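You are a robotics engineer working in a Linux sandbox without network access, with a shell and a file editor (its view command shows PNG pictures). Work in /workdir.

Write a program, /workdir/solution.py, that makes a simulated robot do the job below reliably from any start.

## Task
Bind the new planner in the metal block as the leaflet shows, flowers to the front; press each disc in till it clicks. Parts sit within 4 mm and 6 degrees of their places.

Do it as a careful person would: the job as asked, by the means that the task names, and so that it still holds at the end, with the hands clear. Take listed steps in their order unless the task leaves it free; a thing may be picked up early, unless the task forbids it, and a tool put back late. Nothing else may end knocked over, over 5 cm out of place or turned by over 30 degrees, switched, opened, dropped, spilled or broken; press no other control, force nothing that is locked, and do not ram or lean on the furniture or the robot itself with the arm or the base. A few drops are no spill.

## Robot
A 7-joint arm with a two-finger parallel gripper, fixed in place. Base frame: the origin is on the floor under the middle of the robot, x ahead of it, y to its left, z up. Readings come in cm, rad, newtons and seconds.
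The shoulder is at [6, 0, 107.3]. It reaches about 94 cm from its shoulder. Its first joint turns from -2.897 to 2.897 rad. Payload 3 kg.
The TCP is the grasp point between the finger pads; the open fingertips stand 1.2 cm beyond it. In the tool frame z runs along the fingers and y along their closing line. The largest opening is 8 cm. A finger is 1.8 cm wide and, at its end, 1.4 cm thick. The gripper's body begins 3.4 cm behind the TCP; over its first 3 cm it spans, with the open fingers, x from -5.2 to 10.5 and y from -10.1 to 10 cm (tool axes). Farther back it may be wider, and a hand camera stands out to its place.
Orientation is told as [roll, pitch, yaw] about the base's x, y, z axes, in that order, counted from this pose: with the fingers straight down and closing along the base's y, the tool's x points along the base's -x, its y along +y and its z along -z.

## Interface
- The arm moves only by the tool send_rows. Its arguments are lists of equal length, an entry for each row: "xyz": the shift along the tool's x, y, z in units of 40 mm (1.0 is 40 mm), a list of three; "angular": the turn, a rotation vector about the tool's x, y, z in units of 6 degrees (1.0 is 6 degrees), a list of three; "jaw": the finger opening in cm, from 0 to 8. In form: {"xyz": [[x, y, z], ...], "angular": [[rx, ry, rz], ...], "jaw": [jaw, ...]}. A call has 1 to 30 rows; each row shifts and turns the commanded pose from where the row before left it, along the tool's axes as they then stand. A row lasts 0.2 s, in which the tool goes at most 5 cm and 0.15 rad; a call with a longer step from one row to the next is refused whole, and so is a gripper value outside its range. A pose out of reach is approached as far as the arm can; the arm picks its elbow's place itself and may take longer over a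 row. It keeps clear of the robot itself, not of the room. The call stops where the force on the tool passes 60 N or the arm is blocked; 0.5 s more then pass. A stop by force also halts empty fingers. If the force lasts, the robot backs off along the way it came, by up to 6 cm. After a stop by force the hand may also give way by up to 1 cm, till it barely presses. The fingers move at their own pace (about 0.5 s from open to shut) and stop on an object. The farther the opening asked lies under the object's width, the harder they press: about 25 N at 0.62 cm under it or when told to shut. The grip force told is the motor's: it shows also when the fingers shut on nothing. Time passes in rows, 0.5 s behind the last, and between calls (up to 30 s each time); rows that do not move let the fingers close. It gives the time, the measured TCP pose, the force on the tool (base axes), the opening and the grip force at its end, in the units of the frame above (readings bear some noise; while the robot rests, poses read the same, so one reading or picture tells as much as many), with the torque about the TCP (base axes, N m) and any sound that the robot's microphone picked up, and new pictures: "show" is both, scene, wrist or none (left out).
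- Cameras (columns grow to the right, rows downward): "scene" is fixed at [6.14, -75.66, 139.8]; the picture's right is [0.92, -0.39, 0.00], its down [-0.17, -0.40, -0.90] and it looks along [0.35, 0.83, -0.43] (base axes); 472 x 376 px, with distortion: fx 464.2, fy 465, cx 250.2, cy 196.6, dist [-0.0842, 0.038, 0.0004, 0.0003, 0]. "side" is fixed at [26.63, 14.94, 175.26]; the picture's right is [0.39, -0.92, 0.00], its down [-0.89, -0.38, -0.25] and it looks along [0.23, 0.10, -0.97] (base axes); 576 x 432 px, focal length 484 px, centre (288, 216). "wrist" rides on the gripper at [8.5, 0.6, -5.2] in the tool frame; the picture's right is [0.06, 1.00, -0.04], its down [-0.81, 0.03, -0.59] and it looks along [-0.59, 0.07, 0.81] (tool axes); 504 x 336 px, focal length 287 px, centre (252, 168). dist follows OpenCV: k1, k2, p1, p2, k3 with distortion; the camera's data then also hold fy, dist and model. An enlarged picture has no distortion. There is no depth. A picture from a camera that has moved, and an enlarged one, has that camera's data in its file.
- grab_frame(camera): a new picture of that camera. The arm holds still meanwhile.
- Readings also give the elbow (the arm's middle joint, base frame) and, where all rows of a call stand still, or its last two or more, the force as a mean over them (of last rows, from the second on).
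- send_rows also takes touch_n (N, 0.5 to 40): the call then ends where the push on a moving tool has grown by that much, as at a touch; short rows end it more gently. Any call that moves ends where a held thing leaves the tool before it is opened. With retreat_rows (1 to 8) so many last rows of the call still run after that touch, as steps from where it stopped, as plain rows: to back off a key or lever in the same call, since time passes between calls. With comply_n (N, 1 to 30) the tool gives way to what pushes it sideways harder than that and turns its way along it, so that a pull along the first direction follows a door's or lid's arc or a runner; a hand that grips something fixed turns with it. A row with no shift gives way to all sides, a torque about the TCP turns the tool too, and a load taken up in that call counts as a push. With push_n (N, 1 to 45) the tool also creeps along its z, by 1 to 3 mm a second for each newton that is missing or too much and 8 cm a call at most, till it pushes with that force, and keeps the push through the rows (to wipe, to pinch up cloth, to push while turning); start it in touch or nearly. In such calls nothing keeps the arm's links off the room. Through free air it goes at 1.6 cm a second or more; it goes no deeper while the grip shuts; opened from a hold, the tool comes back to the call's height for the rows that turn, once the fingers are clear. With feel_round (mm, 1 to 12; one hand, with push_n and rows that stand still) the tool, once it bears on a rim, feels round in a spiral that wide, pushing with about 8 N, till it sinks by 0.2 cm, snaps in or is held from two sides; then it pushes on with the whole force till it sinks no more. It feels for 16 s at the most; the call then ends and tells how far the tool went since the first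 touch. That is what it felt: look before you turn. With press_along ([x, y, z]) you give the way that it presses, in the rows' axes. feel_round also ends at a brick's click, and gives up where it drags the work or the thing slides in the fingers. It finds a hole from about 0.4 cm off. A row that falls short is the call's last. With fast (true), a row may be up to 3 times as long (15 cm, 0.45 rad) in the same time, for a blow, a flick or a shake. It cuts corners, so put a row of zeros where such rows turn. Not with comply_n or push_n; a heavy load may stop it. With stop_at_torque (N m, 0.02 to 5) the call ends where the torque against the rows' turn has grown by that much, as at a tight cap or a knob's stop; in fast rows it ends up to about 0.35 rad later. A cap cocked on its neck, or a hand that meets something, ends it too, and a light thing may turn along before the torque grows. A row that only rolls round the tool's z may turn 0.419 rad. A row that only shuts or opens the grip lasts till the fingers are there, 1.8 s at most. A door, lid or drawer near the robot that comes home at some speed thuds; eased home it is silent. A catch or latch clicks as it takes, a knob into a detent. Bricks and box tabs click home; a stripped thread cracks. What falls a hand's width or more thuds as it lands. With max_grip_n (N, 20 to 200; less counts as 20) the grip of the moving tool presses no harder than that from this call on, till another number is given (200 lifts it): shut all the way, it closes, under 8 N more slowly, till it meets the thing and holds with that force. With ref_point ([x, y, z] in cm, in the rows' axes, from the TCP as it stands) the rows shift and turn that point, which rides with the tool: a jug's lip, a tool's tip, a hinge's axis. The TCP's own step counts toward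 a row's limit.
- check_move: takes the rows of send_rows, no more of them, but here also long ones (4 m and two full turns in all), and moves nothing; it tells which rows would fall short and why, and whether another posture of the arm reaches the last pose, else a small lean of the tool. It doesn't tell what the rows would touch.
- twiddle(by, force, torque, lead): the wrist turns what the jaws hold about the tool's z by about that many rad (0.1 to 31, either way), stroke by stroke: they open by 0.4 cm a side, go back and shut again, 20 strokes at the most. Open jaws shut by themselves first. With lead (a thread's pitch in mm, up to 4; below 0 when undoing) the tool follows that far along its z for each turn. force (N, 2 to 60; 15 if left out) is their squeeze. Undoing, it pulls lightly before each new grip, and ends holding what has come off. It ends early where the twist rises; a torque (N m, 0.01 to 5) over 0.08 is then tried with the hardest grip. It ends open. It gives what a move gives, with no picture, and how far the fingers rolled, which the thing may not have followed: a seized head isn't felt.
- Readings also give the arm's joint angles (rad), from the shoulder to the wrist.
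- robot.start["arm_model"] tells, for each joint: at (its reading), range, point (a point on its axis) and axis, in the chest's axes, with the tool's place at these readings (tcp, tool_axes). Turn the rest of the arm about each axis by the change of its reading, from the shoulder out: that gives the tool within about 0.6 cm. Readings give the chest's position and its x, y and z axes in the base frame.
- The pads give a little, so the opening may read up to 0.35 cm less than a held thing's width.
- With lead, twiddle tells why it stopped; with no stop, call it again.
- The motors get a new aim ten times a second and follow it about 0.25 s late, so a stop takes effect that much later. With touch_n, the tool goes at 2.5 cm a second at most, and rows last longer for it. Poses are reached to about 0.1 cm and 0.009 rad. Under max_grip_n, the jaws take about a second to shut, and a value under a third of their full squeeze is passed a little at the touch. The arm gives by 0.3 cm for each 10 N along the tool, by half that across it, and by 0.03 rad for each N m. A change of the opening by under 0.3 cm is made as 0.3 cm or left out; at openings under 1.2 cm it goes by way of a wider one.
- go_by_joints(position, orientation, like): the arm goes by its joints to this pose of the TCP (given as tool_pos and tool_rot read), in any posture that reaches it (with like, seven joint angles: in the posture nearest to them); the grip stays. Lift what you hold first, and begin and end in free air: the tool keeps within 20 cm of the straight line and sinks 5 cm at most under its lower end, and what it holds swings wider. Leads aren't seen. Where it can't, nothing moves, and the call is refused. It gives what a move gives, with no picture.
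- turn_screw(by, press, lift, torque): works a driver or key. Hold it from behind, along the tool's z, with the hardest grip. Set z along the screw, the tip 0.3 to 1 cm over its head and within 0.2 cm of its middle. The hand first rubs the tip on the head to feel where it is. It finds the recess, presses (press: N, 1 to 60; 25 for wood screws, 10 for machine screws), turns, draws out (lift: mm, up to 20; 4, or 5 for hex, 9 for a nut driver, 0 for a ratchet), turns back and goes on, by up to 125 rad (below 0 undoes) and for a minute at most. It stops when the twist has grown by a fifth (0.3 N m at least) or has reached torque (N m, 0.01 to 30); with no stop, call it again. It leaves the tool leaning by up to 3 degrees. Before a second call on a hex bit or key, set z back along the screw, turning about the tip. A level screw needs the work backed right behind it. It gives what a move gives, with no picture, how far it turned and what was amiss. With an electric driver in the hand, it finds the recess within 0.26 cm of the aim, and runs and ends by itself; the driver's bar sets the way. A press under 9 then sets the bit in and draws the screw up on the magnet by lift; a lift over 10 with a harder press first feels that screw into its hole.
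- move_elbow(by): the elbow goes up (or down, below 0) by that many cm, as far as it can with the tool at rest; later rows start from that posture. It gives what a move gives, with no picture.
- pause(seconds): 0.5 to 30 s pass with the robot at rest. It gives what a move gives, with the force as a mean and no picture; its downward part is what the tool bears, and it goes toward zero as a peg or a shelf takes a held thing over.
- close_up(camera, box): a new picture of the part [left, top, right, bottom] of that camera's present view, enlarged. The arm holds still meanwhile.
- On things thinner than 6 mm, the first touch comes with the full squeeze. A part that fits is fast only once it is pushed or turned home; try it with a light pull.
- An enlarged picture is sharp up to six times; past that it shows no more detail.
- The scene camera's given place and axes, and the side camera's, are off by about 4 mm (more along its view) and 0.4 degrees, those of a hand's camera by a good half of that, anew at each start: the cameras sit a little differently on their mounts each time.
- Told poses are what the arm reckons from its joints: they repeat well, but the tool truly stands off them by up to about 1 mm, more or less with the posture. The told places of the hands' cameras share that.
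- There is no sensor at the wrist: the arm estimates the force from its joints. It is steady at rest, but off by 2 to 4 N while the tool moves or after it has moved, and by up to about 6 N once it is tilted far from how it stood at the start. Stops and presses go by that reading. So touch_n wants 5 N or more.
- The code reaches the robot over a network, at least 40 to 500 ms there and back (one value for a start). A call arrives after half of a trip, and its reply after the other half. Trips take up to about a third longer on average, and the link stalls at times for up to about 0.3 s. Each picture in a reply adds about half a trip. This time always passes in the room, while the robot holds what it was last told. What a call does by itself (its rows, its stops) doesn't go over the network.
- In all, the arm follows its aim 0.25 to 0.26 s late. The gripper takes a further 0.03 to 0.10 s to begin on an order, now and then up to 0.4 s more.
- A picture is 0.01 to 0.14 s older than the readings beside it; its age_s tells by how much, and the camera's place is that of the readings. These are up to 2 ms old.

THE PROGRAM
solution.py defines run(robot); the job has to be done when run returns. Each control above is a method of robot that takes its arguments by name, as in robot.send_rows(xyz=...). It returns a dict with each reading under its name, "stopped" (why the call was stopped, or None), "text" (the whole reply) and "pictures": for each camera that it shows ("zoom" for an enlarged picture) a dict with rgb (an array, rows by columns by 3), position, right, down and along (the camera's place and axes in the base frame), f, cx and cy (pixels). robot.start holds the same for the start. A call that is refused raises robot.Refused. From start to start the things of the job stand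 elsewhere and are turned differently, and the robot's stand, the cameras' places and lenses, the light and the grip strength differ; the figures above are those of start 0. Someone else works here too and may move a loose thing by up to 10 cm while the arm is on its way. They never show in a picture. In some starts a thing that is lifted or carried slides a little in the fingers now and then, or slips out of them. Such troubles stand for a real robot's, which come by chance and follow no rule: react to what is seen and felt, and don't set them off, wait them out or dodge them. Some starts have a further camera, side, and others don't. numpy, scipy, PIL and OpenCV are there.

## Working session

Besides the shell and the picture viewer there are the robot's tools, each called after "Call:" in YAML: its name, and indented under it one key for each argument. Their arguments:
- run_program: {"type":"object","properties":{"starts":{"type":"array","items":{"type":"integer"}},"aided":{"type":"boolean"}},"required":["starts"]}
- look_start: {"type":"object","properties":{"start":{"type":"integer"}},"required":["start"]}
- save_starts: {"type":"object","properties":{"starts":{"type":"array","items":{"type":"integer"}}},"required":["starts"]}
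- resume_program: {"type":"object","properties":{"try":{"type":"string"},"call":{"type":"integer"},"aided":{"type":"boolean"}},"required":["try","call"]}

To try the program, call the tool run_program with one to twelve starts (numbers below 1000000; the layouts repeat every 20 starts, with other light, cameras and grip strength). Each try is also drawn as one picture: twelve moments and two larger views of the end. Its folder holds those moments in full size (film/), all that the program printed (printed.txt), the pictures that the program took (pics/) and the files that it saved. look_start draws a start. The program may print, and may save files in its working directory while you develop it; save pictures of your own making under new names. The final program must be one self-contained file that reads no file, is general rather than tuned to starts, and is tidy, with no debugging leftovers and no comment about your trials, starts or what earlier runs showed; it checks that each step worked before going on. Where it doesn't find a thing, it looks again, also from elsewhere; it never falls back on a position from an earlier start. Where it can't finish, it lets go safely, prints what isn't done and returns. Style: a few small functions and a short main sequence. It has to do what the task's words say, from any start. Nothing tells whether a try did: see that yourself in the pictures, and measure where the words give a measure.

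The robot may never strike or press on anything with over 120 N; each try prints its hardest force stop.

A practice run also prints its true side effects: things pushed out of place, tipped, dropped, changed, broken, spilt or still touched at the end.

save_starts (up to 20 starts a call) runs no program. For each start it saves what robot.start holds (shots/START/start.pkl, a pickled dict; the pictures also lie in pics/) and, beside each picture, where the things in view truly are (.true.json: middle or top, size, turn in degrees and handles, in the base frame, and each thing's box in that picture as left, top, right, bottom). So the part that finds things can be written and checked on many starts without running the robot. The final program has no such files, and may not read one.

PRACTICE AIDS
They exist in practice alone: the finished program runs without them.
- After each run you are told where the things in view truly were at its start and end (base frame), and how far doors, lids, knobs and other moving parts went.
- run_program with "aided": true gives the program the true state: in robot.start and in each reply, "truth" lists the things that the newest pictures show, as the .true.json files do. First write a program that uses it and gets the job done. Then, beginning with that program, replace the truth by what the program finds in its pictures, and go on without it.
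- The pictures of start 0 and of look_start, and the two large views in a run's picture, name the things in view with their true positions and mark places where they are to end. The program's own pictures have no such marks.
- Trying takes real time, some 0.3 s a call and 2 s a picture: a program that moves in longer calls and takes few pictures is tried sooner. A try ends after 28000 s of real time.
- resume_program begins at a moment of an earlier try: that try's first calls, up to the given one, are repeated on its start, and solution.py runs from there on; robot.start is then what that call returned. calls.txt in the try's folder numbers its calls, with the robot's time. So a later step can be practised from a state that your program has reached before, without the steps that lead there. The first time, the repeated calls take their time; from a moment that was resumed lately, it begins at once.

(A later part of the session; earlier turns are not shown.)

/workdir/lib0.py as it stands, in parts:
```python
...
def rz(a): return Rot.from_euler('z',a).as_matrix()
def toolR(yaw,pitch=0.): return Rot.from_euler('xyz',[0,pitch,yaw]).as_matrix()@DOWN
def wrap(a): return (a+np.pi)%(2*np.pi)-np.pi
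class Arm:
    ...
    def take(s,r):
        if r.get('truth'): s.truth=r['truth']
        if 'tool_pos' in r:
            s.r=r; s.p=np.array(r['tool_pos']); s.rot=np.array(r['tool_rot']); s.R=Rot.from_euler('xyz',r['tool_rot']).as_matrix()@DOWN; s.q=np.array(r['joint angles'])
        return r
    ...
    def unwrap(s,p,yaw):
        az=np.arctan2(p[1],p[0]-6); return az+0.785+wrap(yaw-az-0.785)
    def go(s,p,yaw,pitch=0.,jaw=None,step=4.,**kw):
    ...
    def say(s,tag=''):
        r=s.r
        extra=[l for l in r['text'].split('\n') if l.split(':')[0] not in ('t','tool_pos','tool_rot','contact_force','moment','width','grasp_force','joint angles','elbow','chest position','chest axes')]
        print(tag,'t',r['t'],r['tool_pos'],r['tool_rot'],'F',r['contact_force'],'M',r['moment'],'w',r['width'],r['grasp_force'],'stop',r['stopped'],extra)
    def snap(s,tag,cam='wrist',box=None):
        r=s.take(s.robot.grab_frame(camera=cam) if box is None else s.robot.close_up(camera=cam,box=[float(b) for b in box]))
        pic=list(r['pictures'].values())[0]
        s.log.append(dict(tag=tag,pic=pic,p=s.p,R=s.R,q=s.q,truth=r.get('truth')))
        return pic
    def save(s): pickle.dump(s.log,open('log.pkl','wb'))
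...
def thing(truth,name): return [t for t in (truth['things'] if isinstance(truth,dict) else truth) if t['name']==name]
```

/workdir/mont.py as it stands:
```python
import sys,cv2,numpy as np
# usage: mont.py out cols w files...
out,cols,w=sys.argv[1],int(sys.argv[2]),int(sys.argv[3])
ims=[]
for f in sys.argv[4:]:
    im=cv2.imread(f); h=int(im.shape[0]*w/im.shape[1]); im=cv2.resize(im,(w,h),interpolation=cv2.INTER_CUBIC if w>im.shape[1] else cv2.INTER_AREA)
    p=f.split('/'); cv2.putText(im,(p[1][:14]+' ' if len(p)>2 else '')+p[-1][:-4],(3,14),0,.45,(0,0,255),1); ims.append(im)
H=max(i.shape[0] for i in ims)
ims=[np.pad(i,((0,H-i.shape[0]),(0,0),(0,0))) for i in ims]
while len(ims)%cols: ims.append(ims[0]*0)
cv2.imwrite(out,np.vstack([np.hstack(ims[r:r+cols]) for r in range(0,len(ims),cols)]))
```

```bash
cd /workdir; head -8 runs/004_start0/printed.txt | cut -c1-200; python3 -c "
from an import *
np.set_printoptions(precision=4,suppress=True)
L=pickle.load(open('runs/004_start0/log.pkl','rb'))
for l in L[10:]:
    pic=l['pic']; print(l['tag'],l['R'].T@(pic['position']-l['p']),l['R'].T@pic['along'],l['R'].T@pic['right'])
"; python3 mont.py v/m.png 4 480 $(ls runs/004_start0/pics/*.png | tail -7)
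```

```text
a [47.78 27.73 93.32] [47.78 27.73 93.32] [ 0.003 -0.004  0.47 ] [39.91 24.31 98.51] [ 0.493   0.3294 -0.8053] [ 0.986  0.073 -0.4    2.381  0.051  0.689  0.08 ]
zero [47.76 27.74 93.33] [47.76 27.74 93.33] [ 0.003 -0.004  0.47 ] [39.9  24.31 98.52] [ 0.4929  0.3294 -0.8054] [ 0.986  0.073 -0.4    2.381  0.049  0.689  0.08 ]
pause [47.76 27.74 93.32] [47.76 27.74 93.32] [ 0.003 -0.004  0.47 ] [39.9  24.31 98.52] [ 0.4929  0.3294 -0.8054] [ 0.986  0.073 -0.4    2.381  0.049  0.689  0.08 ]
y+.05 [47.75 27.74 93.32] [47.75 27.74 93.32] [ 0.003 -0.004  0.47 ] [39.9  24.31 98.52] [ 0.4929  0.3294 -0.8054] [ 0.986  0.073 -0.4    2.381  0.049  0.689  0.08 ]
y+.05 [47.76 27.74 93.33] [47.76 27.74 93.33] [ 0.003 -0.004  0.47 ] [39.9  24.31 98.52] [ 0.4929  0.3294 -0.8054] [ 0.986  0.073 -0.4    2.381  0.049  0.689  0.08 ]
y+.05 [47.72 27.85 93.34] [47.72 27.85 93.34] [ 0.003 -0.004  0.47 ] [39.82 24.43 98.49] [ 0.4929  0.3295 -0.8053] [ 0.988  0.073 -0.398  2.381  0.049  0.689  0.084]
y+.05 [47.72 27.85 93.35] [47.72 27.85 93.35] [ 0.003 -0.004  0.47 ] [39.82 24.42 98.49] [ 0.4929  0.3295 -0.8053] [ 0.988  0.073 -0.398  2.381  0.049  0.689  0.084]
y-.05 [47.72 27.85 93.34] [47.72 27.85 93.34] [ 0.003 -0.004  0.47 ] [39.82 24.42 98.49] [ 0.4929  0.3295 -0.8053] [ 0.988  0.073 -0.398  2.381  0.049  0.689  0.084]
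y-.05 [ 8.5716  0.5442 -5.1927] [-0.5854  0.0683  0.8079] [ 0.0638  0.9973 -0.0381]
updown [ 8.5979  0.5265 -5.1815] [-0.5844  0.0683  0.8085] [ 0.0635  0.9973 -0.0384]
updown [ 8.5889  0.522  -5.2015] [-0.5845  0.0683  0.8085] [ 0.0635  0.9973 -0.0383]
yaw [ 8.5591  0.4719 -5.2024] [-0.584   0.0681  0.809 ] [ 0.0667  0.9971 -0.0358]
yaw [ 8.5916  0.5476 -5.1903] [-0.5842  0.0674  0.8089] [ 0.0636  0.9973 -0.037 ]
yaw [ 8.5592  0.5588 -5.1791] [-0.5857  0.0652  0.808 ] [ 0.0603  0.9974 -0.037 ]
yaw [ 8.5942  0.5316 -5.2099] [-0.5864  0.0665  0.8074] [ 0.0617  0.9973 -0.0373]
yaw [ 8.569   0.5767 -5.2004] [-0.5867  0.0662  0.807 ] [ 0.0621  0.9974 -0.0366]
yaw [ 8.569   0.5856 -5.2061] [-0.5876  0.0656  0.8066] [ 0.0606  0.9975 -0.0369]
yaw [ 8.5823  0.5595 -5.1775] [-0.5865  0.0645  0.8074] [ 0.0613  0.9974 -0.0351]
```

View /workdir/v/m.png

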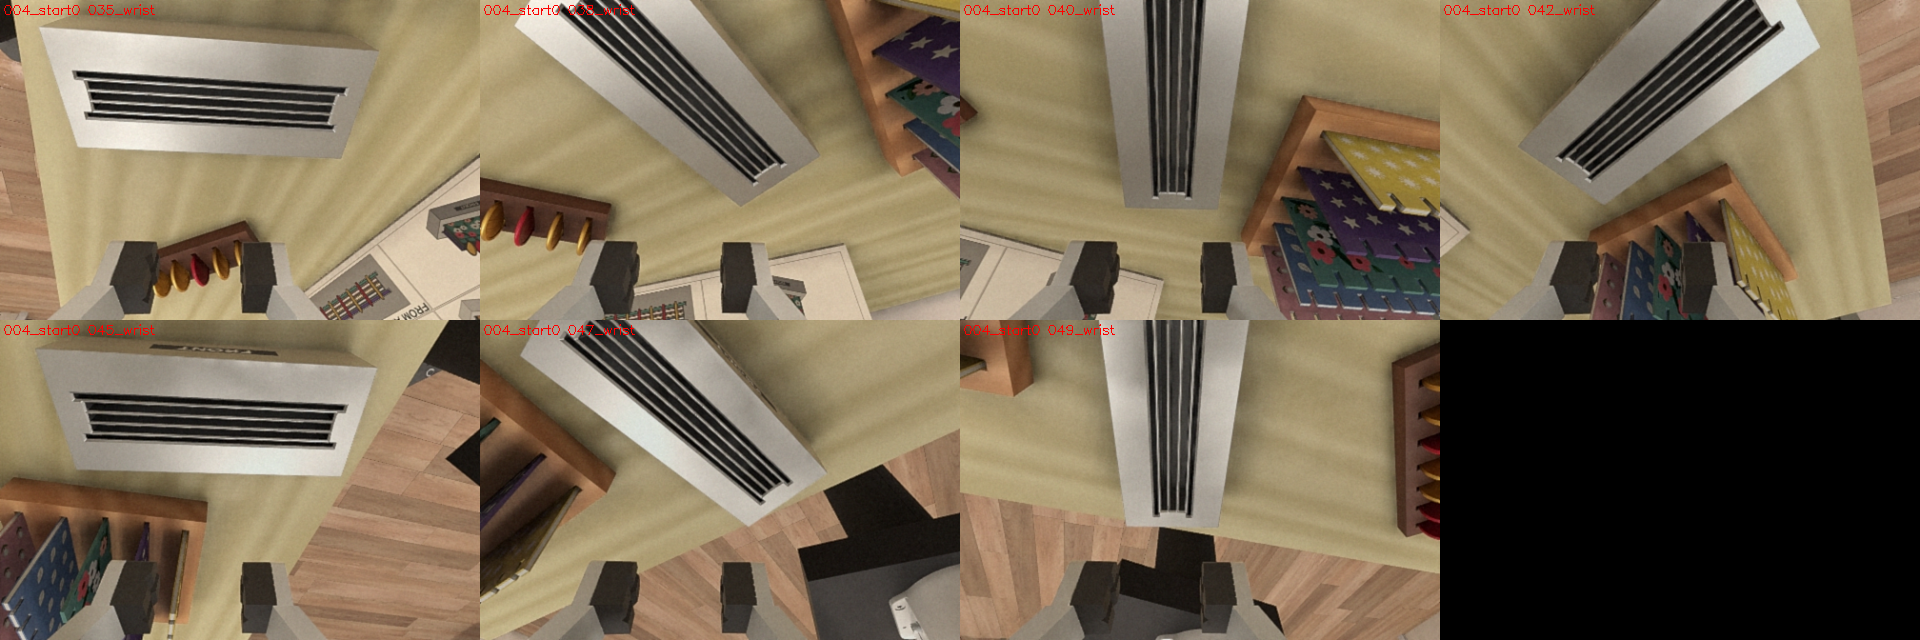

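```bash
cd /workdir; cat > fit0.py <<'E'
from an import *
from scipy.ndimage import gaussian_filter1d
from scipy.optimize import least_squares
np.set_printoptions(precision=3,suppress=True,linewidth=170)
def proj(v,P,cal=np.zeros(6)):
    A=v['A']@Rot.from_rotvec(cal[3:]).as_matrix(); d=(P-v['o']-v['A']@cal[:3])@A
    return d[...,:2]/d[...,2:]*v['f']+v['c']
def view(pic): return dict(A=np.stack([pic['right'],pic['down'],pic['along']],1),o=pic['position'],f=pic['f'],c=np.array([pic['cx'],pic['cy']])-0.5,im=pic['rgb'].astype(np.float32))
def samp(im,uv):
    m=uv.reshape(len(uv),-1,2).astype(np.float32)
    return cv2.remap(im,m,None,cv2.INTER_LINEAR,borderValue=(np.nan,)*3).reshape(uv.shape[:-1]+(3,))
def seg(a,b,n,k):
    a,b=np.array(a,float),np.array(b,float); t=(np.arange(n)+.5)/n
    return [(a+(b-a)*x,(b-a)/n/2,k) for x in t]
def blockmodel():
    E=[]
    for s in (-1,1):
        E+=seg([-10.7,4.5*s,0],[10.7,4.5*s,0],14,0)+seg([11*s,-4.2,0],[11*s,4.2,0],10,1)
        E+=seg([-8.5,.41*s,0],[8.5,.41*s,0],10,2)+seg([-8.5,1.23*s,0],[8.5,1.23*s,0],10,3)
    return [np.array(x) for x in zip(*E)]
BM=blockmodel()
def place(b,P): return b[:3]+b[4]*P@rz(b[3]).T
def measure(v,P,Q,ridge,reach,cal):
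    uv=proj(v,P,cal); t=proj(v,Q,cal)-uv; n=t[:,::-1]*[1,-1]/np.linalg.norm(t,axis=1)[:,None]
    o=np.arange(-reach-3,reach+3.01,.5)
    pr=samp(v['im'],uv[:,None,None]+o[:,None,None]*n[:,None,None]+np.linspace(-1,1,9)[:,None]*t[:,None,None]).mean(2)
    g=np.linalg.norm(gaussian_filter1d(pr,1.5,axis=1,order=1),axis=2)
    g[ridge]=-3*gaussian_filter1d(pr[ridge].mean(2),2.2,axis=1,order=2)
    ok=np.isfinite(g).all(1); g=np.nan_to_num(g)
    i=np.argmax(g[:,6:-6],1)+6; k=np.arange(len(i)); a,b,c=g[k,i-1],g[k,i],g[k,i+1]
    ok&=(b>=a)&(b>=c)&(b>1.0)
    off=o[i]+.25*(a-c)/np.minimum(a-2*b+c,-1e-6)
    return uv+off[:,None]*n,n,ok
def fit(views,b,cal,sig,reaches=(8,4,2,2)):
    x=np.r_[b,cal]; x0=x.copy(); P,T,K=BM
    for r in reaches:
        M=[measure(v,place(x[:5],P),place(x[:5],P+T),K>=2,r,x[5:]) for v in views]
        M=[(m,n,ok&((K<2)|(r<=2))) for m,n,ok in M]
        def parts(x): return [((proj(v,place(x[:5],P),x[5:])-m)*n).sum(1)*ok for v,(m,n,ok) in zip(views,M)]
        s=least_squares(lambda x: np.concatenate(parts(x)+[(x-x0)/sig*.3]),x,loss='cauchy',f_scale=max(.4,r/6),x_scale=np.minimum(sig,.1)); x=s.x
    return x,parts(x),M
E
python3 -c "
from fit0 import *
L=pickle.load(open('runs/004_start0/log.pkl','rb'))
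b=np.array([47.8,27.6,79.3,np.radians(27),1])
V=[view(l['pic']) for l in L]
# views from the told tool pose and a fixed mount
mo=np.mean([l['R'].T@(v['o']-l['p']) for l,v in zip(L[12:],V[12:])],0); mA=Rot.from_matrix([l['R'].T@v['A'] for l,v in zip(L[12:],V[12:])]).mean().as_matrix()
V2=[dict(v,o=l['p']+l['R']@mo,A=l['R']@mA) for l,v in zip(L,V)]
for VV in (V,V2):
    x,res,M=fit(VV[13:],b,np.zeros(6),np.r_[1,1,1,.1,.05,.25,.25,.3,.004,.004,.004])
    print(x[:5],np.degrees(x[3]),x[5:8],x[8:]*1000,[round(float(np.sqrt(np.median(r[m[2]]**2))),2) for r,m in zip(res,M)])
    for l,v in zip(L,VV):
        y,res,M=fit([v],x[:5],x[5:],np.r_[1,1,1,.1,[1e-5]*7],(3,2,2))
        if VV is V or l['tag']=='yaw': print(l['tag'],(y-x)[:3],round((y-x)[3]*1000,1),round(float(np.sqrt(np.median(res[0][M[0][2]]**2))),2),M[0][2].sum())
"
```

```text
[47.755 27.56  79.757  0.466  0.991] 26.716248052031187 [0.096 0.312 0.035] [8.899 0.885 2.103] [0.17, 0.17, 0.13, 0.31, 0.26, 0.19, 0.18]
a [ 0.064  0.014 -0.021] -0.1 0.08 64
zero [ 0.067  0.016 -0.022] -0.1 0.08 64
pause [ 0.068  0.017 -0.023] -0.1 0.09 64
y+.05 [ 0.063  0.014 -0.017] -0.1 0.08 64
y+.05 [ 0.066  0.016 -0.017] 0.1 0.07 64
y+.05 [ 0.047  0.015 -0.051] -0.2 0.11 64
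y+.05 [ 0.044  0.003 -0.05 ] -0.1 0.1 64
y-.05 [ 0.043  0.004 -0.052] -0.1 0.09 64
y-.05 [ 0.048  0.005 -0.056] -0.3 0.11 64
y-.05 [ 0.026  0.029 -0.04 ] 0.5 0.1 64
y-.05 [ 0.034  0.035 -0.046] 0.6 0.09 64
updown [ 0.031 -0.007 -0.046] 0.1 0.09 64
updown [ 0.03  -0.005 -0.04 ] -0.1 0.09 64
yaw [-0.007 -0.002 -0.003] 0.6 0.14 88
yaw [ 0.139  0.014 -0.15 ] 1.3 0.19 72
yaw [ 0.058  0.026 -0.048] -0.5 0.09 64
yaw [ 0.021 -0.021  0.024] -2.9 0.16 75
yaw [-0.007 -0.016  0.045] -1.3 0.14 88
yaw [-0.007 -0.028  0.046] 1.8 0.1 74
yaw [-0.081 -0.041 -0.088] 0.5 0.11 62
[47.798 27.546 77.194  0.465  1.269] 26.619086271447717 [ 0.626 -0.033 -3.507] [ 6.294 -3.285  2.011] [0.23, 0.11, 0.16, 0.18, 0.2, 0.25, 0.17]
yaw [-0.003  0.003 -0.013] -3.3 0.09 88
yaw [-0.005 -0.014  0.008] -1.0 0.12 72
yaw [ 0.048  0.038 -0.043] 1.0 0.08 64
yaw [ 0.001 -0.021  0.018] -1.4 0.14 75
yaw [ 0.01  -0.011  0.031] -0.2 0.15 88
yaw [ 0.011 -0.011  0.008] 3.8 0.1 74
yaw [-0.157 -0.068 -0.112] 0.9 0.12 62
```

```bash
cd /workdir; cat > e3.py <<'E'
Z=np.array([0,0,1.])
def settle(a,tip,yaw,L,tol=(.06,.04),n=8):
    Rd=toolR(yaw)
    for i in range(n):
        e=Rd.T@(tip-(a.p+a.R[:,2]*L)); w=Rot.from_matrix(a.R.T@Rd).as_rotvec()
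        if abs(e[0])<tol[0] and abs(e[1])+abs(w[2])*L*.4<tol[1]+.015: break
        d=e-np.cross([0,0,w[2]],[0,0,L])
        a.take(a.robot.send_rows(xyz=[(d*.8/4).tolist()],angular=[[0,0,w[2]*.8/np.radians(6)]],jaw=[a.jaw]))
    print('  settled',i,e.round(3),w.round(4))
def run(robot):
    a=Arm(robot); T=a.truth
    c=np.array([47.79,27.58,79.3]); yb=np.radians(26.7); u=np.array([np.cos(yb),np.sin(yb),0]); v=np.cross(Z,u)
    for name,off in [('back cover',1.55),('blue section',.82),('yellow section',0),('pink section',-.82),('front cover',-1.55)]:
        t=thing(T,name)[0]; top=np.r_[t['centre'][:2],t['foot_top_z'][1]]; H=t['size'][2]; yaw=np.radians(-71 if 'cover' in name else 109)
        yaw=np.radians(109)
        a.go([*a.p[:2],104],a.rot[2]); a.go([*top[:2],104],yaw,jaw=2.4); a.go(top+Z*8,yaw); a.snap('pre8'); a.go(top+Z*2.5,yaw); a.snap('pre')
        a.go(top-Z*.6,yaw); settle(a,top-Z*H,yaw,H-.6,(.06,.2)); a.take(robot.send_rows(xyz=[[0,0,0]]*2,angular=[[0,0,0]]*2,jaw=[0,0])); a.jaw=0; a.say('shut'); a.snap('shut')
        a.go(top+Z*3,yaw,step=1); a.go([*top[:2],104],yaw); a.say('lifted'); 
        s=c+v*off; L=H-.6
        a.go([*s[:2],104],yb); a.go(s+Z*(L+.4),yb,step=2); settle(a,s+Z*.4,yb,L); a.snap('over'); print(thing(a.truth,name))
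        a.go(s+Z*(L-.8),yb,step=.2,touch_n=8); a.say('entered')
        if name=='back cover':
            a.go(s+Z*(L-5),yb,step=.3,touch_n=8); a.say('seated'); stack=a.p[2]+.6
        else:
            a.go([*s[:2],stack+1.45],yb,step=.3,touch_n=8); a.say('low')
        a.take(robot.send_rows(xyz=[[0,0,0]]*2,angular=[[0,0,0]]*2,jaw=[2,2])); a.jaw=2; a.say('open')
        a.go(a.p+Z*6,yb); a.snap('after'); print(thing(a.truth,name),thing(a.truth,'binding block'))
    a.save()
E
cat lib0.py e3.py > solution.py
```

```text
(no output)
```

Call:
run_program:
  starts: [0]
  aided: true

```text
start 0: the program ran to its end; ended at 133 s after 99 calls; force stops 0; side effects: none; picture: runs/005_start0/film.png
truly, at the start (base frame, cm): binding block middle [47.8, 27.6, 76.8], turned 27.0 degrees; front cover middle [49.0, 51.6, 81.1], turned -71.0 degrees; pink section middle [56.7, 54.2, 80.7], turned 109.0 degrees; yellow section middle [41.5, 49.0, 80.7], turned 109.0 degrees; blue section middle [52.9, 52.9, 80.7], turned 109.0 degrees; back cover middle [45.2, 50.3, 81.1], turned -71.0 degrees; binding disc middle [61.3, 9.8, 77.0], turned -124.0 degrees; binding disc middle [57.8, 4.7, 77.0], turned -124.0 degrees; binding disc middle [59.5, 7.2, 77.0], turned -124.0 degrees; binding disc middle [52.5, -3.0, 77.0], turned -124.0 degrees; binding disc middle [54.3, -0.4, 77.0], turned -124.0 degrees; binding disc middle [50.8, -5.6, 77.0], turned -126.0 degrees; binding disc middle [56.0, 2.1, 77.0], turned -124.0 degrees; page rack middle [49.1, 51.6, 76.0], turned -71.0 degrees
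truly, at the end (base frame, cm): binding block middle [47.8, 27.6, 76.8], turned 27.0 degrees; front cover middle [48.5, 26.1, 81.1], turned -153.0 degrees; pink section middle [48.1, 26.8, 81.4], turned 27.0 degrees; yellow section middle [47.8, 27.6, 81.4], turned 27.0 degrees; blue section middle [47.4, 28.3, 81.4], turned 27.0 degrees; back cover middle [47.0, 28.9, 81.1], turned -153.0 degrees; binding disc middle [61.3, 9.8, 77.0], turned -124.0 degrees; binding disc middle [57.8, 4.7, 77.0], turned -124.0 degrees; binding disc middle [59.5, 7.2, 77.0], turned -124.0 degrees; binding disc middle [52.5, -3.0, 77.0], turned -124.0 degrees; binding disc middle [54.3, -0.4, 77.0], turned -124.0 degrees; binding disc middle [50.8, -5.6, 77.0], turned -126.0 degrees; binding disc middle [56.0, 2.1, 77.0], turned -124.0 degrees; page rack middle [49.0, 51.5, 76.0], turned -71.0 degrees; disc rack middle [55.9, 2.2, 75.2], turned -124.0 degrees; leaflet middle [86.6, 19.3, 87.9], turned -88.0 degrees
'name': 'pink section', 'centre': [48.1, 26.8, 85.5], 'size': [17.8, 0.5, 11.7], 'yaw': 27.0, 'tilt': 0, 'foot_top_z': [79.6, 91.3]}]
entered t 102.9 [48.14, 26.84, 89.55] [0.002, 0.0, 0.468] F [0.4, -0.5, -0.8] M [0.04, 0.04, -0.1] w 0.48 25.1 stop None ["joints allow a turn about the tool's z of: [2.618, -3.665]"]
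low t 104.2 [48.15, 26.84, 88.75] [0.002, 0.0, 0.466] F [0.2, -0.2, -0.5] M [0.02, 0.06, -0.03] w 0.48 25.6 stop None ["joints allow a turn about the tool's z of: [2.618, -3.665]"]
open t 105.5 [48.15, 26.85, 88.76] [0.002, 0.0, 0.466] F [0.0, 0.0, 0.0] M [0.0, 0.04, -0.02] w 1.98 0.1 stop None ['mean force: [0.02, -0.14, -0.19]', "joints allow a turn about the tool's z of: [2.618, -3.665]"]
[{'name': 'pink section', 'centre': [48.1, 26.8, 81.4], 'size': [17.8, 0.5, 11.7], 'yaw': 27.0, 'tilt': 0, 'foot_top_z': [75.6, 87.3]}] [{'name': 'binding block', 'centre': [47.8, 27.6, 76.8], 'size': [22.0, 9.0, 5.0], 'yaw': 27.0, 'tilt': 0, 'foot_top_z': [74.3, 79.3]}]
  settled 0 [ 0.046 -0.067 -0.06 ] [ 0.002  -0.001  -0.0034]
shut t 116.9 [48.95, 51.63, 86.62] [0.0, 0.001, 1.899] F [0.0, -2.0, 0.1] M [0.26, -0.14, -0.15] w 0.28 25.5 stop None ['mean force: [-0.17, -1.92, 0.09]', "joints allow a turn about the tool's z of: [3.665, -3.142]"]
lifted t 120.4 [49.05, 51.49, 103.91] [0.0, -0.002, 1.899] F [-0.5, -0.4, -1.7] M [0.17, -0.12, -0.01] w 0.3 24.9 stop None ["joints allow a turn about the tool's z of: [3.491, -2.618]"]
  settled 0 [ 0.038  0.024 -0.03 ] [-0.     0.002 -0.003]
[{'name': 'front cover', 'centre': [48.4, 26.2, 85.9], 'size': [19.0, 0.3, 12.4], 'yaw': -153.0, 'tilt': 0, 'foot_top_z': [79.7, 92.1]}]
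entered t 127.7 [48.51, 26.23, 90.34] [-0.002, -0.002, 0.464] F [-0.4, -0.1, -1.1] M [0.01, -0.04, 0.07] w 0.3 25.2 stop None ["joints allow a turn about the tool's z of: [2.618, -3.665]"]
low t 129.7 [48.43, 26.3, 88.73] [0.002, 0.0, 0.469] F [2.6, 0.5, 0.1] M [-0.07, -0.23, 0.15] w 0.3 24.6 stop None ["joints allow a turn about the tool's z of: [2.618, -3.665]"]
open t 131.0 [48.43, 26.3, 88.73] [0.009, 0.007, 0.469] F [-0.6, 0.7, 0.3] M [0.01, -0.13, -0.01] w 2.0 0.0 stop None ['mean force: [0.1, 0.58, 0.19]', "joints allow a turn about the tool's z of: [2.618, -3.665]"]
[{'name': 'front cover', 'centre': [48.5, 26.1, 81.1], 'size': [19.0, 0.3, 12.4], 'yaw': -153.0, 'tilt': 1, 'foot_top_z': [74.9, 87.3]}] [{'name': 'binding block', 'centre': [47.8, 27.6, 76.8], 'size': [22.0, 9.0, 5.0], 'yaw': 27.0, 'tilt': 0, 'foot_top_z': [74.3, 79.3]}]
```

```bash
cd /workdir; grep -v '^\[{' runs/005_start0/printed.txt | sed 's/."joints allow.*//' | cut -c1-190 | head -24; sed -i "s/'elbow','chest position'/'elbow',\"joints allow a turn about the tool's z of\",'chest position'/" lib0.py
python3 - <<'E'
s=open('/workdir/e3.py').read()
s=s[:s.index('def run')]+'''def run(robot):
    a=Arm(robot); a.jaw=2
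    c=np.array([47.79,27.58,87.3]); yb=np.radians(26.7); u=np.array([np.cos(yb),np.sin(yb),0]); v=np.cross(Z,u)
    D=[(61.3,9.8),(59.5,7.2),(56.0,2.1),(54.3,-.4),(57.8,4.7),(52.5,-3),(50.8,-5.6)]
    yaw=np.radians(-34); y2=yb-np.pi/2
    def near(p): return [(t['centre'],t['yaw'],t['tilt']) for t in thing(a.truth,'binding disc') if np.linalg.norm(np.array(t['centre'][:2])-p[:2])<1.5]
    for d,k in zip(D,(-3,-1,1,3,-2,0,2)):
        top=np.r_[d,79.2]
        a.go([*a.p[:2],99],a.rot[2]); a.go([*top[:2],99],yaw,jaw=1.8); a.go(top+Z*3,yaw); a.snap('pre')
        a.go(top-Z*.4,yaw); settle(a,top-Z*4.4,yaw,4,(.08,.2)); a.take(robot.send_rows(xyz=[[0,0,0]]*2,angular=[[0,0,0]]*2,jaw=[0,0])); a.jaw=0; a.say('shut')
        a.go(top+Z*3,yaw,step=1); a.go([*top[:2],99],yaw)
        s=c+u*k*2.54; L=4
        a.go([*s[:2],99],y2); a.go(s+Z*(L+.4),y2,step=2); settle(a,s+Z*.4,y2,L); a.snap('over'); print(s,near(s))
        a.go(s+Z*(L-2.2),y2,step=.15,touch_n=8); a.say('touch'); a.snap('touch'); print(near(s))
        for j in range(8):
            a.take(robot.send_rows(xyz=[[0,0,.05]],angular=[[0,0,0]],jaw=[0])); a.say(' push')
            if a.r['contact_force'][2]>35 or 'click' in a.r['text']: break
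        a.take(robot.send_rows(xyz=[[0,0,-.008*a.r['contact_force'][2]]],angular=[[0,0,0]],jaw=[0]))
        a.take(robot.send_rows(xyz=[[0,0,0]]*2,angular=[[0,0,0]]*2,jaw=[1.2,1.2])); a.jaw=1.2; a.say('open')
        a.go(a.p+Z*5,y2); a.snap('after'); print(near(s))
    a.save()
'''
open('/workdir/e4.py','w').write(s)
E
cat lib0.py e4.py > solution.py
```

```text
  settled 2 [0.026 0.011 0.   ] [ 0.005  -0.002  -0.0004]
shut t 12.2 [45.27, 50.38, 86.7] [0.002, 0.002, 1.901] F [1.2, -0.1, 1.0] M [0.07, 0.01, -0.13] w 0.3 24.7 stop None ['mean force: [1.13, -0.35, 1.11]',
lifted t 15.6 [45.19, 50.22, 103.97] [0.002, -0.002, 1.902] F [1.2, -1.1, -1.0] M [0.21, 0.17, -0.14] w 0.3 25.2 stop None 
  settled 0 [-0.006 -0.01  -0.08 ] [ 0.003 -0.002 -0.004]
entered t 23.0 [47.13, 28.92, 90.37] [0.002, 0.002, 0.464] F [-0.3, -1.3, -0.1] M [0.14, -0.15, 0.13] w 0.3 25.0 stop None 
seated t 26.9 [47.13, 28.95, 86.69] [-0.002, -0.002, 0.466] F [0.4, -0.5, -0.4] M [0.16, 0.09, 0.01] w 0.3 25.4 stop stopped in row 15: the force on the tool changed by as much as was asked;
open t 28.2 [47.13, 28.95, 86.69] [-0.002, -0.002, 0.466] F [0.3, -0.6, 0.0] M [0.16, 0.08, 0.0] w 2.0 0.1 stop None ['mean force: [0.3, -0.7, 0.15]',
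  settled 0 [-0.013 -0.059  0.03 ] [ 0.003  -0.      0.0036]
shut t 39.7 [52.85, 52.9, 85.98] [0.004, 0.002, 1.901] F [-0.3, -0.7, 0.6] M [0.21, -0.08, -0.07] w 0.49 24.8 stop None ['mean force: [-0.22, -0.4, 0.78]',
lifted t 43.2 [52.84, 52.83, 103.97] [0.0, -0.004, 1.901] F [0.6, 0.2, 0.1] M [0.02, 0.01, -0.16] w 0.49 25.3 stop None 
  settled 1 [ 0.042  0.012 -0.05 ] [-0.005 -0.002 -0.004]
entered t 51.6 [47.45, 28.3, 89.65] [-0.005, 0.002, 0.462] F [-0.3, 0.2, -0.8] M [0.13, -0.17, -0.01] w 0.49 24.5 stop None 
low t 53.1 [47.42, 28.32, 88.71] [0.003, -0.002, 0.469] F [1.3, 0.3, 0.5] M [-0.01, -0.03, -0.11] w 0.49 25.3 stop None 
open t 54.5 [47.43, 28.32, 88.72] [0.003, -0.002, 0.469] F [0.4, 0.6, 1.0] M [0.03, 0.07, -0.1] w 2.0 0.1 stop None ['mean force: [0.69, 0.56, 0.93]',
  settled 0 [ 0.038 -0.013 -0.01 ] [0.     0.004  0.0016]
shut t 65.9 [41.48, 48.94, 85.91] [0.0, -0.004, 1.904] F [-0.1, 1.8, 0.2] M [-0.17, -0.14, -0.2] w 0.49 25.2 stop None ['mean force: [-0.09, 1.86, 0.09]',
lifted t 69.3 [41.58, 49.0, 104.05] [0.004, 0.0, 1.903] F [-0.6, 0.8, -0.8] M [-0.14, -0.07, -0.01] w 0.49 24.9 stop None 
  settled 1 [-0.045  0.022 -0.02 ] [0.002 0.002 0.002]
entered t 77.6 [47.72, 27.61, 89.61] [-0.003, 0.004, 0.467] F [-0.4, 0.2, -1.3] M [0.02, -0.02, 0.0] w 0.49 24.9 stop None 
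low t 78.9 [47.8, 27.56, 88.78] [-0.002, -0.002, 0.464] F [0.1, -1.8, -0.2] M [0.12, -0.07, 0.14] w 0.49 24.8 stop None 
open t 80.2 [47.84, 27.6, 88.75] [-0.002, -0.002, 0.464] F [-0.4, -1.0, 0.5] M [0.17, -0.09, -0.02] w 2.0 0.0 stop None ['mean force: [-0.25, -1.37, 0.43]',
  settled 0 [ 0.013 -0.028  0.02 ] [ 0.002  -0.      0.0016]
shut t 91.9 [56.7, 54.19, 86.07] [0.0, 0.0, 1.895] F [-0.1, -0.9, 0.8] M [-0.05, -0.04, -0.08] w 0.48 25.0 stop None ['mean force: [0.17, -0.29, 1.16]',
lifted t 95.3 [56.66, 54.18, 103.95] [0.002, 0.0, 1.906] F [0.3, -0.1, -0.6] M [0.08, 0.0, -0.17] w 0.48 24.2 stop None 
```

Call:
resume_program:
  try: "005_start0"
  call: 98
  aided: true

```text
start 0: the program ran to its end; ended at 362 s after 179 calls; force stops 0; side effects: none; picture: runs/006_start0/film.png
truly, at the start (base frame, cm): binding block middle [47.8, 27.6, 76.8], turned 27.0 degrees; front cover middle [49.0, 51.6, 81.1], turned -71.0 degrees; pink section middle [56.7, 54.2, 80.7], turned 109.0 degrees; yellow section middle [41.5, 49.0, 80.7], turned 109.0 degrees; blue section middle [52.9, 52.9, 80.7], turned 109.0 degrees; back cover middle [45.2, 50.3, 81.1], turned -71.0 degrees; binding disc middle [61.3, 9.8, 77.0], turned -124.0 degrees; binding disc middle [57.8, 4.7, 77.0], turned -124.0 degrees; binding disc middle [59.5, 7.2, 77.0], turned -124.0 degrees; binding disc middle [52.5, -3.0, 77.0], turned -124.0 degrees; binding disc middle [54.3, -0.4, 77.0], turned -124.0 degrees; binding disc middle [50.8, -5.6, 77.0], turned -126.0 degrees; binding disc middle [56.0, 2.1, 77.0], turned -124.0 degrees; page rack middle [49.1, 51.6, 76.0], turned -71.0 degrees
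truly, at the end (base frame, cm): binding block middle [47.8, 27.6, 76.8], turned 27.0 degrees; front cover middle [48.6, 26.1, 81.1], turned -153.0 degrees; pink section middle [48.2, 26.9, 81.4], turned 27.0 degrees; yellow section middle [47.8, 27.6, 81.4], turned 27.0 degrees; blue section middle [47.4, 28.3, 81.4], turned 27.0 degrees; back cover middle [47.1, 29.0, 81.1], turned -153.0 degrees; binding disc middle [41.0, 24.1, 88.2], turned -153.0 degrees; binding disc middle [43.3, 25.3, 88.2], turned -154.0 degrees; binding disc middle [45.5, 26.4, 88.2], turned -153.0 degrees; binding disc middle [47.8, 27.6, 88.2], turned -153.0 degrees; binding disc middle [54.6, 31.0, 88.2], turned -153.0 degrees; binding disc middle [52.3, 29.9, 88.2], turned -153.0 degrees; binding disc middle [50.1, 28.7, 88.2], turned -153.0 degrees; page rack middle [49.0, 51.5, 76.0], turned -71.0 degrees; disc rack middle [55.9, 2.2, 75.2], turned -124.0 degrees; leaflet middle [86.6, 19.3, 87.9], turned -88.0 degrees
07] w 0.4 25.5 stop None []
 push t 322.1 [47.8, 27.68, 89.75] [0.01, 0.004, -1.107] F [-8.0, -4.1, 26.3] M [0.14, -0.02, -0.02] w 0.44 25.0 stop None []
 push t 323.1 [47.8, 27.68, 89.75] [0.014, 0.004, -1.107] F [-9.7, -5.1, 30.8] M [0.15, -0.08, -0.02] w 0.44 24.8 stop None []
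open t 325.6 [47.79, 27.61, 89.74] [0.008, 0.004, -1.107] F [-1.2, -0.5, 0.9] M [0.11, -0.14, -0.06] w 1.24 0.1 stop None ['mean force: [-1.4, -0.57, 1.02]']
[([47.8, 27.5, 88.2], -153.0, 4)]
  settled 0 [-0.026 -0.    -0.01 ] [-0.002   0.004   0.0034]
shut t 335.5 [50.78, -5.56, 78.81] [-0.002, -0.004, -0.59] F [-0.2, -0.4, -0.3] M [0.12, 0.05, 0.02] w 0.39 24.7 stop None ['mean force: [-0.2, -0.45, -0.28]']
  settled 1 [-0.055  0.018 -0.02 ] [ 0.002   0.     -0.0002]
[52.32832665 29.86254051 87.3       ] [([52.3, 29.9, 89.6], -153.0, 4)]
touch t 350.0 [52.36, 29.91, 90.25] [0.002, 0.0, -1.105] F [-1.2, -1.2, 0.5] M [0.17, -0.16, -0.11] w 0.39 25.1 stop stopped in row 14: the force on the tool changed by as much as was asked; the commanded pose now lies on the row's line, as far along as the tool got ['heard: snap', "stopped in row 14: the force on the tool changed by as much as was asked; the commanded pose now lies on the row's line, as far along as the tool got"]
[([52.4, 29.9, 88.2], -153.0, 4)]
 push t 351.4 [52.36, 29.92, 90.24] [0.002, 0.0, -1.105] F [-2.0, -1.7, 4.3] M [0.15, -0.11, -0.12] w 0.39 25.4 stop None []
 push t 352.3 [52.36, 29.92, 90.24] [0.003, 0.0, -1.105] F [-3.6, -2.6, 8.7] M [0.1, -0.1, -0.11] w 0.39 25.5 stop None []
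 push t 353.3 [52.36, 29.93, 90.23] [0.003, 0.0, -1.107] F [-4.9, -3.7, 13.2] M [0.09, -0.09, -0.12] w 0.39 24.9 stop None []
 push t 354.2 [52.36, 29.94, 90.23] [0.005, 0.0, -1.107] F [-6.7, -4.8, 17.6] M [0.09, -0.13, -0.12] w 0.39 25.1 stop None []
 push t 355.2 [52.37, 29.92, 90.23] [0.007, 0.002, -1.105] F [-6.2, -3.7, 21.5] M [0.11, -0.11, -0.11] w 0.39 24.3 stop None []
 push t 356.1 [52.35, 29.98, 90.12] [0.007, 0.002, -1.105] F [-8.4, -5.5, 24.4] M [0.12, -0.13, -0.09] w 0.4 24.9 stop None []
 push t 357.0 [52.36, 29.97, 89.93] [0.007, 0.003, -1.105] F [-6.4, -4.5, 23.9] M [0.16, -0.13, -0.02] w 0.4 24.8 stop None []
 push t 358.0 [52.35, 29.97, 89.75] [0.007, 0.003, -1.105] F [-6.1, -4.4, 24.3] M [0.06, 0.04, 0.01] w 0.43 25.0 stop None []
open t 360.6 [52.31, 29.94, 89.77] [0.004, 0.002, -1.105] F [-0.4, -1.3, -0.3] M [0.14, -0.06, -0.04] w 1.22 0.0 stop None ['mean force: [-0.57, -1.25, -0.16]']
[([52.3, 29.9, 88.2], -153.0, 4)]
```

```bash
cd /workdir; grep -E '^(touch|shut|\[)|heard' runs/006_start0/printed.txt | sed 's/: the force on the tool changed[^[]*//; s/"stopped.*//' | cut -c1-170 | head -40; python3 mont.py v/m.png 4 480 $(ls runs/005_start0/pics/*wrist.png | sed -n '2,6p;17,21p') $(ls runs/006_start0/pics/*.png | tail -6)
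```

```text
shut t 140.4 [61.28, 9.77, 78.86] [0.0, -0.002, -0.586] F [0.1, 0.4, -0.7] M [0.02, 0.07, -0.06] w 0.39 25.3 stop None ['mean force: [-0.06, 0.32, -0.73]']
[40.98251002 24.15618923 87.3       ] [([40.9, 24.2, 89.9], -153.0, 4)]
touch t 151.3 [40.99, 24.22, 90.08] [-0.003, -0.003, -1.109] F [1.3, -1.5, 1.4] M [-0.02, 0.12, 0.03] w 0.39 24.8 stop stopped in row 14['heard: snap', 
[([41.0, 24.2, 88.2], -153.0, 4)]
[([41.0, 24.1, 88.2], -153.0, 4)]
shut t 171.3 [59.5, 7.24, 78.79] [-0.002, 0.0, -0.59] F [-0.1, 0.0, 1.6] M [0.08, -0.2, -0.03] w 0.39 24.5 stop None ['mean force: [-0.34, 0.18, 1.51]']
[45.52083667 26.43872974 87.3       ] [([45.6, 26.4, 89.9], -153.0, 3)]
touch t 182.2 [45.55, 26.46, 90.0] [-0.002, 0.006, -1.109] F [-0.1, -0.4, 2.4] M [0.14, -0.04, 0.07] w 0.39 24.5 stop stopped in row 15['heard: snap', 
[([45.5, 26.5, 88.2], -153.0, 4)]
[([45.6, 26.4, 88.2], -153.0, 4)]
shut t 202.1 [56.01, 2.06, 78.81] [-0.002, 0.0, -0.593] F [-0.2, -0.4, -0.9] M [0.04, -0.09, -0.2] w 0.39 24.7 stop None ['mean force: [-0.29, -0.34, -0.8]']
[50.05916333 28.72127026 87.3       ] [([50.0, 28.7, 89.9], -153.0, 4)]
touch t 214.5 [50.06, 28.7, 90.03] [0.003, 0.0, -1.107] F [-1.6, 0.7, 1.9] M [-0.01, -0.15, 0.11] w 0.39 25.1 stop stopped in row 16['heard: snap', 
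[([50.0, 28.7, 88.2], -153.0, 4)]
[([50.1, 28.7, 88.2], -153.0, 4)]
shut t 235.9 [54.33, -0.49, 78.9] [0.0, 0.0, -0.594] F [-1.5, -0.9, 0.5] M [0.09, -0.14, -0.11] w 0.39 24.7 stop None ['mean force: [-1.51, -0.98, 0.68]']
[54.59748998 31.00381077 87.3       ] [([54.6, 31.1, 89.0], -153.0, 3)]
touch t 248.6 [54.58, 31.01, 90.85] [0.0, -0.004, -1.109] F [-0.9, 0.0, 2.7] M [0.18, -0.16, -0.04] w 0.36 25.0 stop stopped in row 10['heard: snap', 
[([54.6, 31.1, 88.2], -153.0, 3)]
[([54.6, 31.1, 88.2], -153.0, 3)]
shut t 268.0 [57.75, 4.76, 78.84] [0.0, 0.002, -0.595] F [-1.0, 0.0, 1.5] M [0.16, -0.07, 0.02] w 0.39 25.3 stop None ['mean force: [-1.07, -0.24, 1.43]']
[43.25167335 25.29745949 87.3       ] [([43.2, 25.2, 89.8], -153.0, 4)]
touch t 279.1 [43.28, 25.37, 90.03] [-0.003, 0.0, -1.11] F [-0.4, 0.8, 0.4] M [-0.04, -0.1, 0.02] w 0.39 25.1 stop stopped in row 15['heard: snap', 
[([43.3, 25.3, 88.2], -153.0, 4)]
[([43.3, 25.3, 88.2], -153.0, 4)]
shut t 300.6 [52.44, -3.01, 78.82] [0.002, 0.002, -0.599] F [-0.4, 0.4, 0.9] M [0.0, -0.03, -0.08] w 0.39 24.9 stop None ['mean force: [-0.23, 0.19, 0.74]']
[47.79 27.58 87.3 ] [([47.8, 27.5, 89.8], -153.0, 4)]
touch t 315.0 [47.77, 27.58, 90.05] [0.004, 0.002, -1.107] F [-1.5, -0.9, 0.5] M [0.16, -0.13, -0.14] w 0.39 24.7 stop stopped in row 15['heard: snap', 
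[([47.8, 27.5, 88.2], -153.0, 4)]
[([47.8, 27.5, 88.2], -153.0, 4)]
shut t 335.5 [50.78, -5.56, 78.81] [-0.002, -0.004, -0.59] F [-0.2, -0.4, -0.3] M [0.12, 0.05, 0.02] w 0.39 24.7 stop None ['mean force: [-0.2, -0.45, -0.28]']
[52.32832665 29.86254051 87.3       ] [([52.3, 29.9, 89.6], -153.0, 4)]
touch t 350.0 [52.36, 29.91, 90.25] [0.002, 0.0, -1.105] F [-1.2, -1.2, 0.5] M [0.17, -0.16, -0.11] w 0.39 25.1 stop stopped in row 14['heard: snap', 
[([52.4, 29.9, 88.2], -153.0, 4)]
[([52.3, 29.9, 88.2], -153.0, 4)]
```

View /workdir/v/m.png

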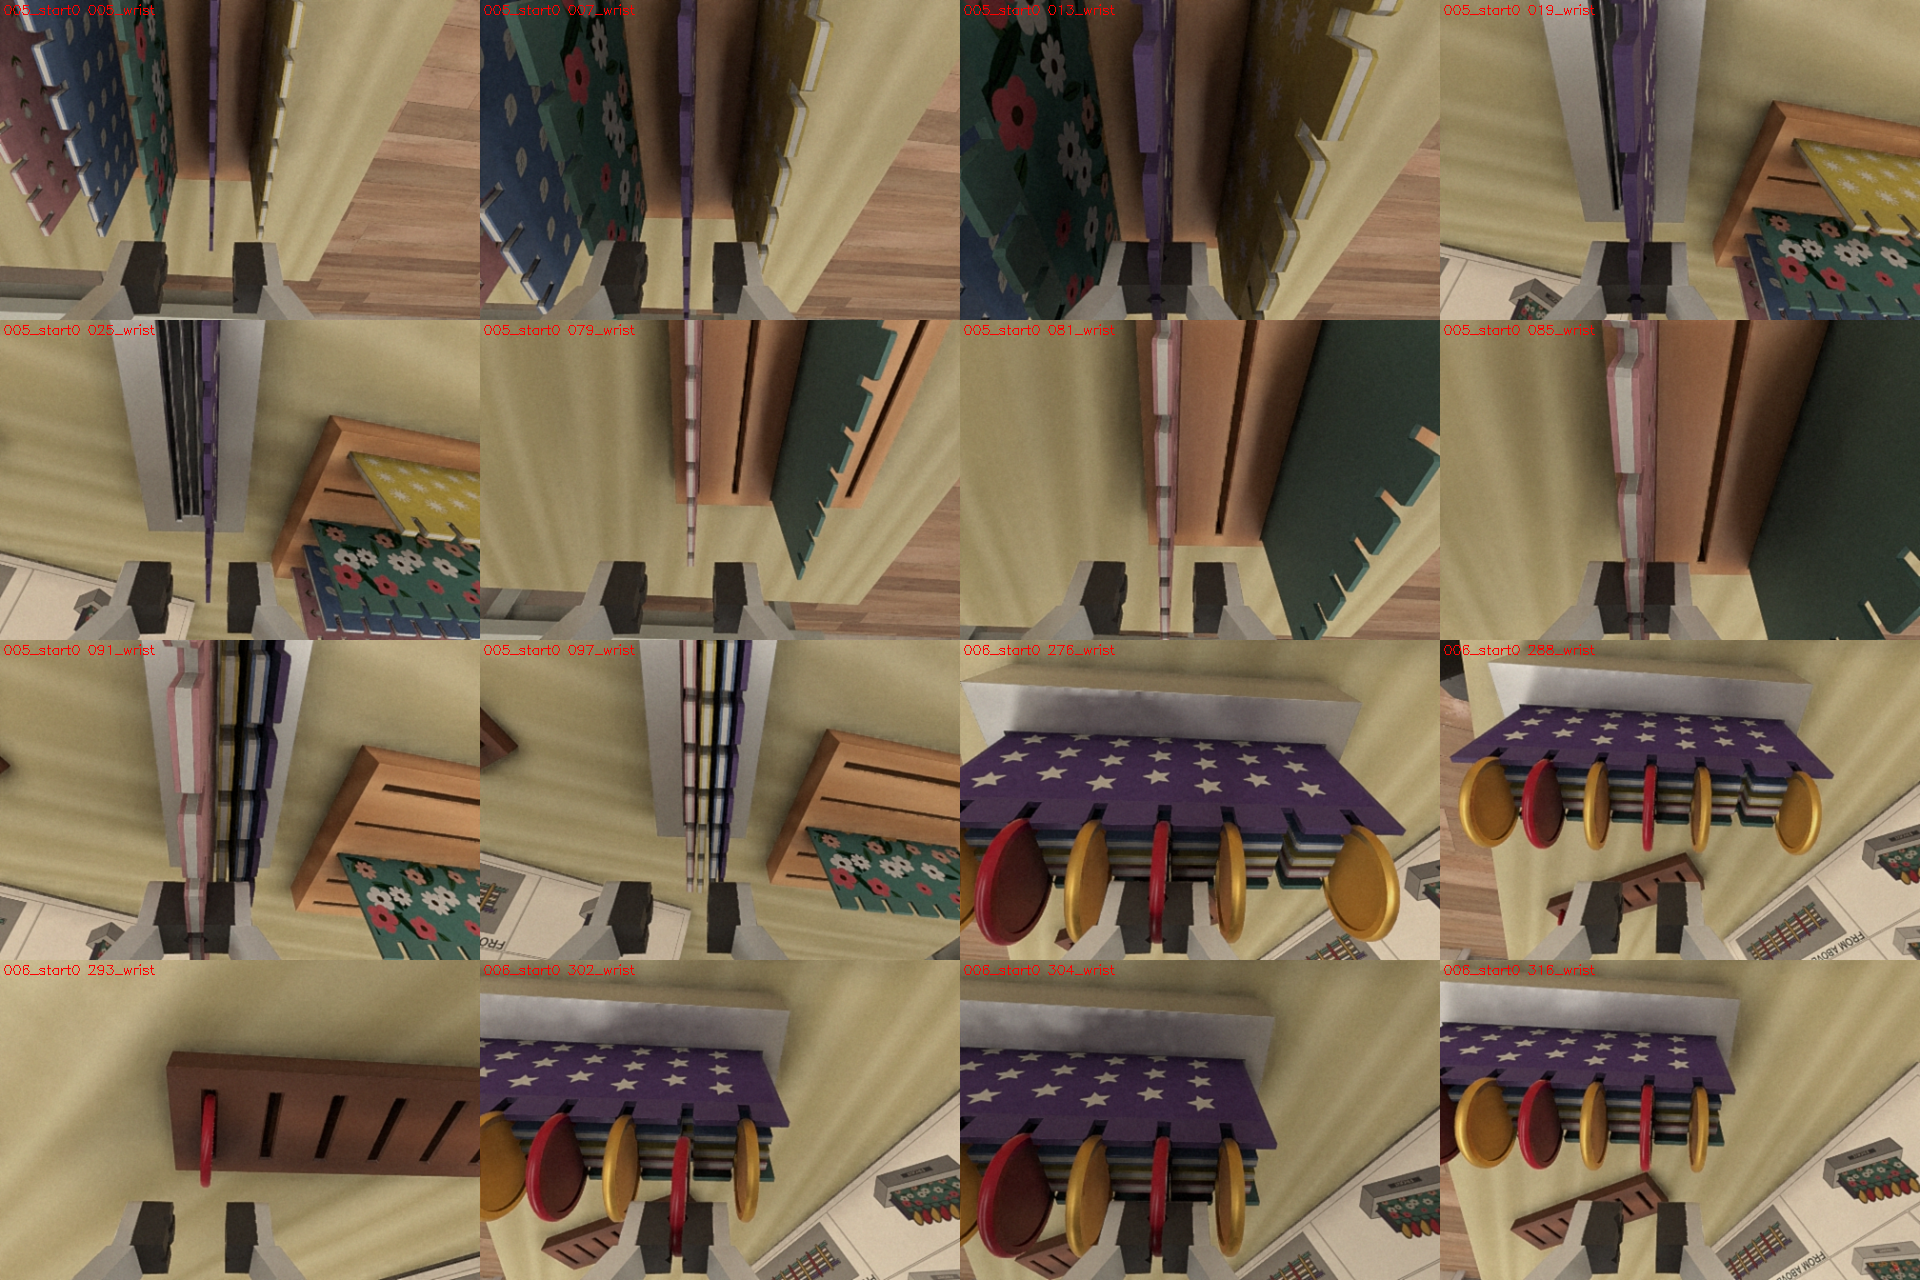

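```bash
cd /workdir; cat > e5.py <<'E'
Z=np.array([0,0,1.])
def H(a): return np.array([np.cos(a),np.sin(a),0])
def run(robot):
    a=Arm(robot); T=a.truth
    a.log.append(dict(tag='start',truth=T,cams=list(robot.start['pictures'])))
    a.go([*a.p[:2],112],0)
    azs=[-5,30,65,100]
    if np.arctan2(a.p[1],a.p[0]-6)>.8: azs=azs[::-1]
    for az in np.radians(azs):
        a.go(np.array([6,0,124])+H(az)*52,az,pitch=.35,step=4.9); a.snap('survey')
    b=thing(T,'binding block')[0]; c=np.array(b['centre']); yb=np.radians(b['yaw']); c[2]=b['foot_top_z'][1]
    a.go(c+Z*32,np.arctan2(c[1],c[0]-6))
    ks=sorted(range(4),key=lambda k:a.unwrap(c,yb+k*np.pi/2)); out=[]
    for k in ks:
        y=yb+k*np.pi/2
        if k%2:
            a.go(c+Z*26+H(y)*8,y,pitch=.6); a.snap('bp')
            a.go(c+Z*13-H(y)*4,y); a.snap('bs')
        else:
            a.go(c+Z*13,y); a.snap('be')
        out.append((round(float(a.unwrap(c,y)-np.arctan2(c[1],c[0]-6)),2),round(float(wrap(a.rot[2]-y)),2),float(a.q[6]),float(a.q[2])))
    a.go(c+Z*28,np.arctan2(c[1],c[0]-6))
    ps=[thing(T,n)[0] for n in ('front cover','back cover','pink section','blue section','yellow section')]
    rc=np.mean([p['centre'] for p in ps],0); rc[2]=ps[0]['foot_top_z'][1]; yr=np.radians(ps[0]['yaw'])+np.pi/2
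    a.go(rc+Z*16-H(yr)*4,yr); a.snap('rack')
    for p in ps[:3:2]:
        top=np.r_[p['centre'][:2],p['foot_top_z'][1]]
        a.go(top+Z*10-H(yr)*3,yr); a.snap('front '+p['name'])
        a.go(top+Z*7,yr+np.pi/2,jaw=2.4); a.snap('edge '+p['name']); a.jaw=8
    a.go(c+Z*28,np.arctan2(c[1],c[0]-6))
    ds=thing(T,'binding disc'); dc=np.mean([d['centre'] for d in ds],0); yd=np.radians(ds[0]['yaw'])+np.pi/2
    if abs(wrap(yd-np.arctan2(dc[1],dc[0]-6)-.785))>np.pi/2: yd+=np.pi
    a.go(dc+Z*16,yd); a.snap('discs')
    a.go(np.array(ds[0]['centre'])+Z*6,yd,jaw=1.7); a.snap('disc')
    a.log[0]['out']=out
    a.save()
E
cat lib0.py e5.py > solution.py
```

```text
(no output)
```

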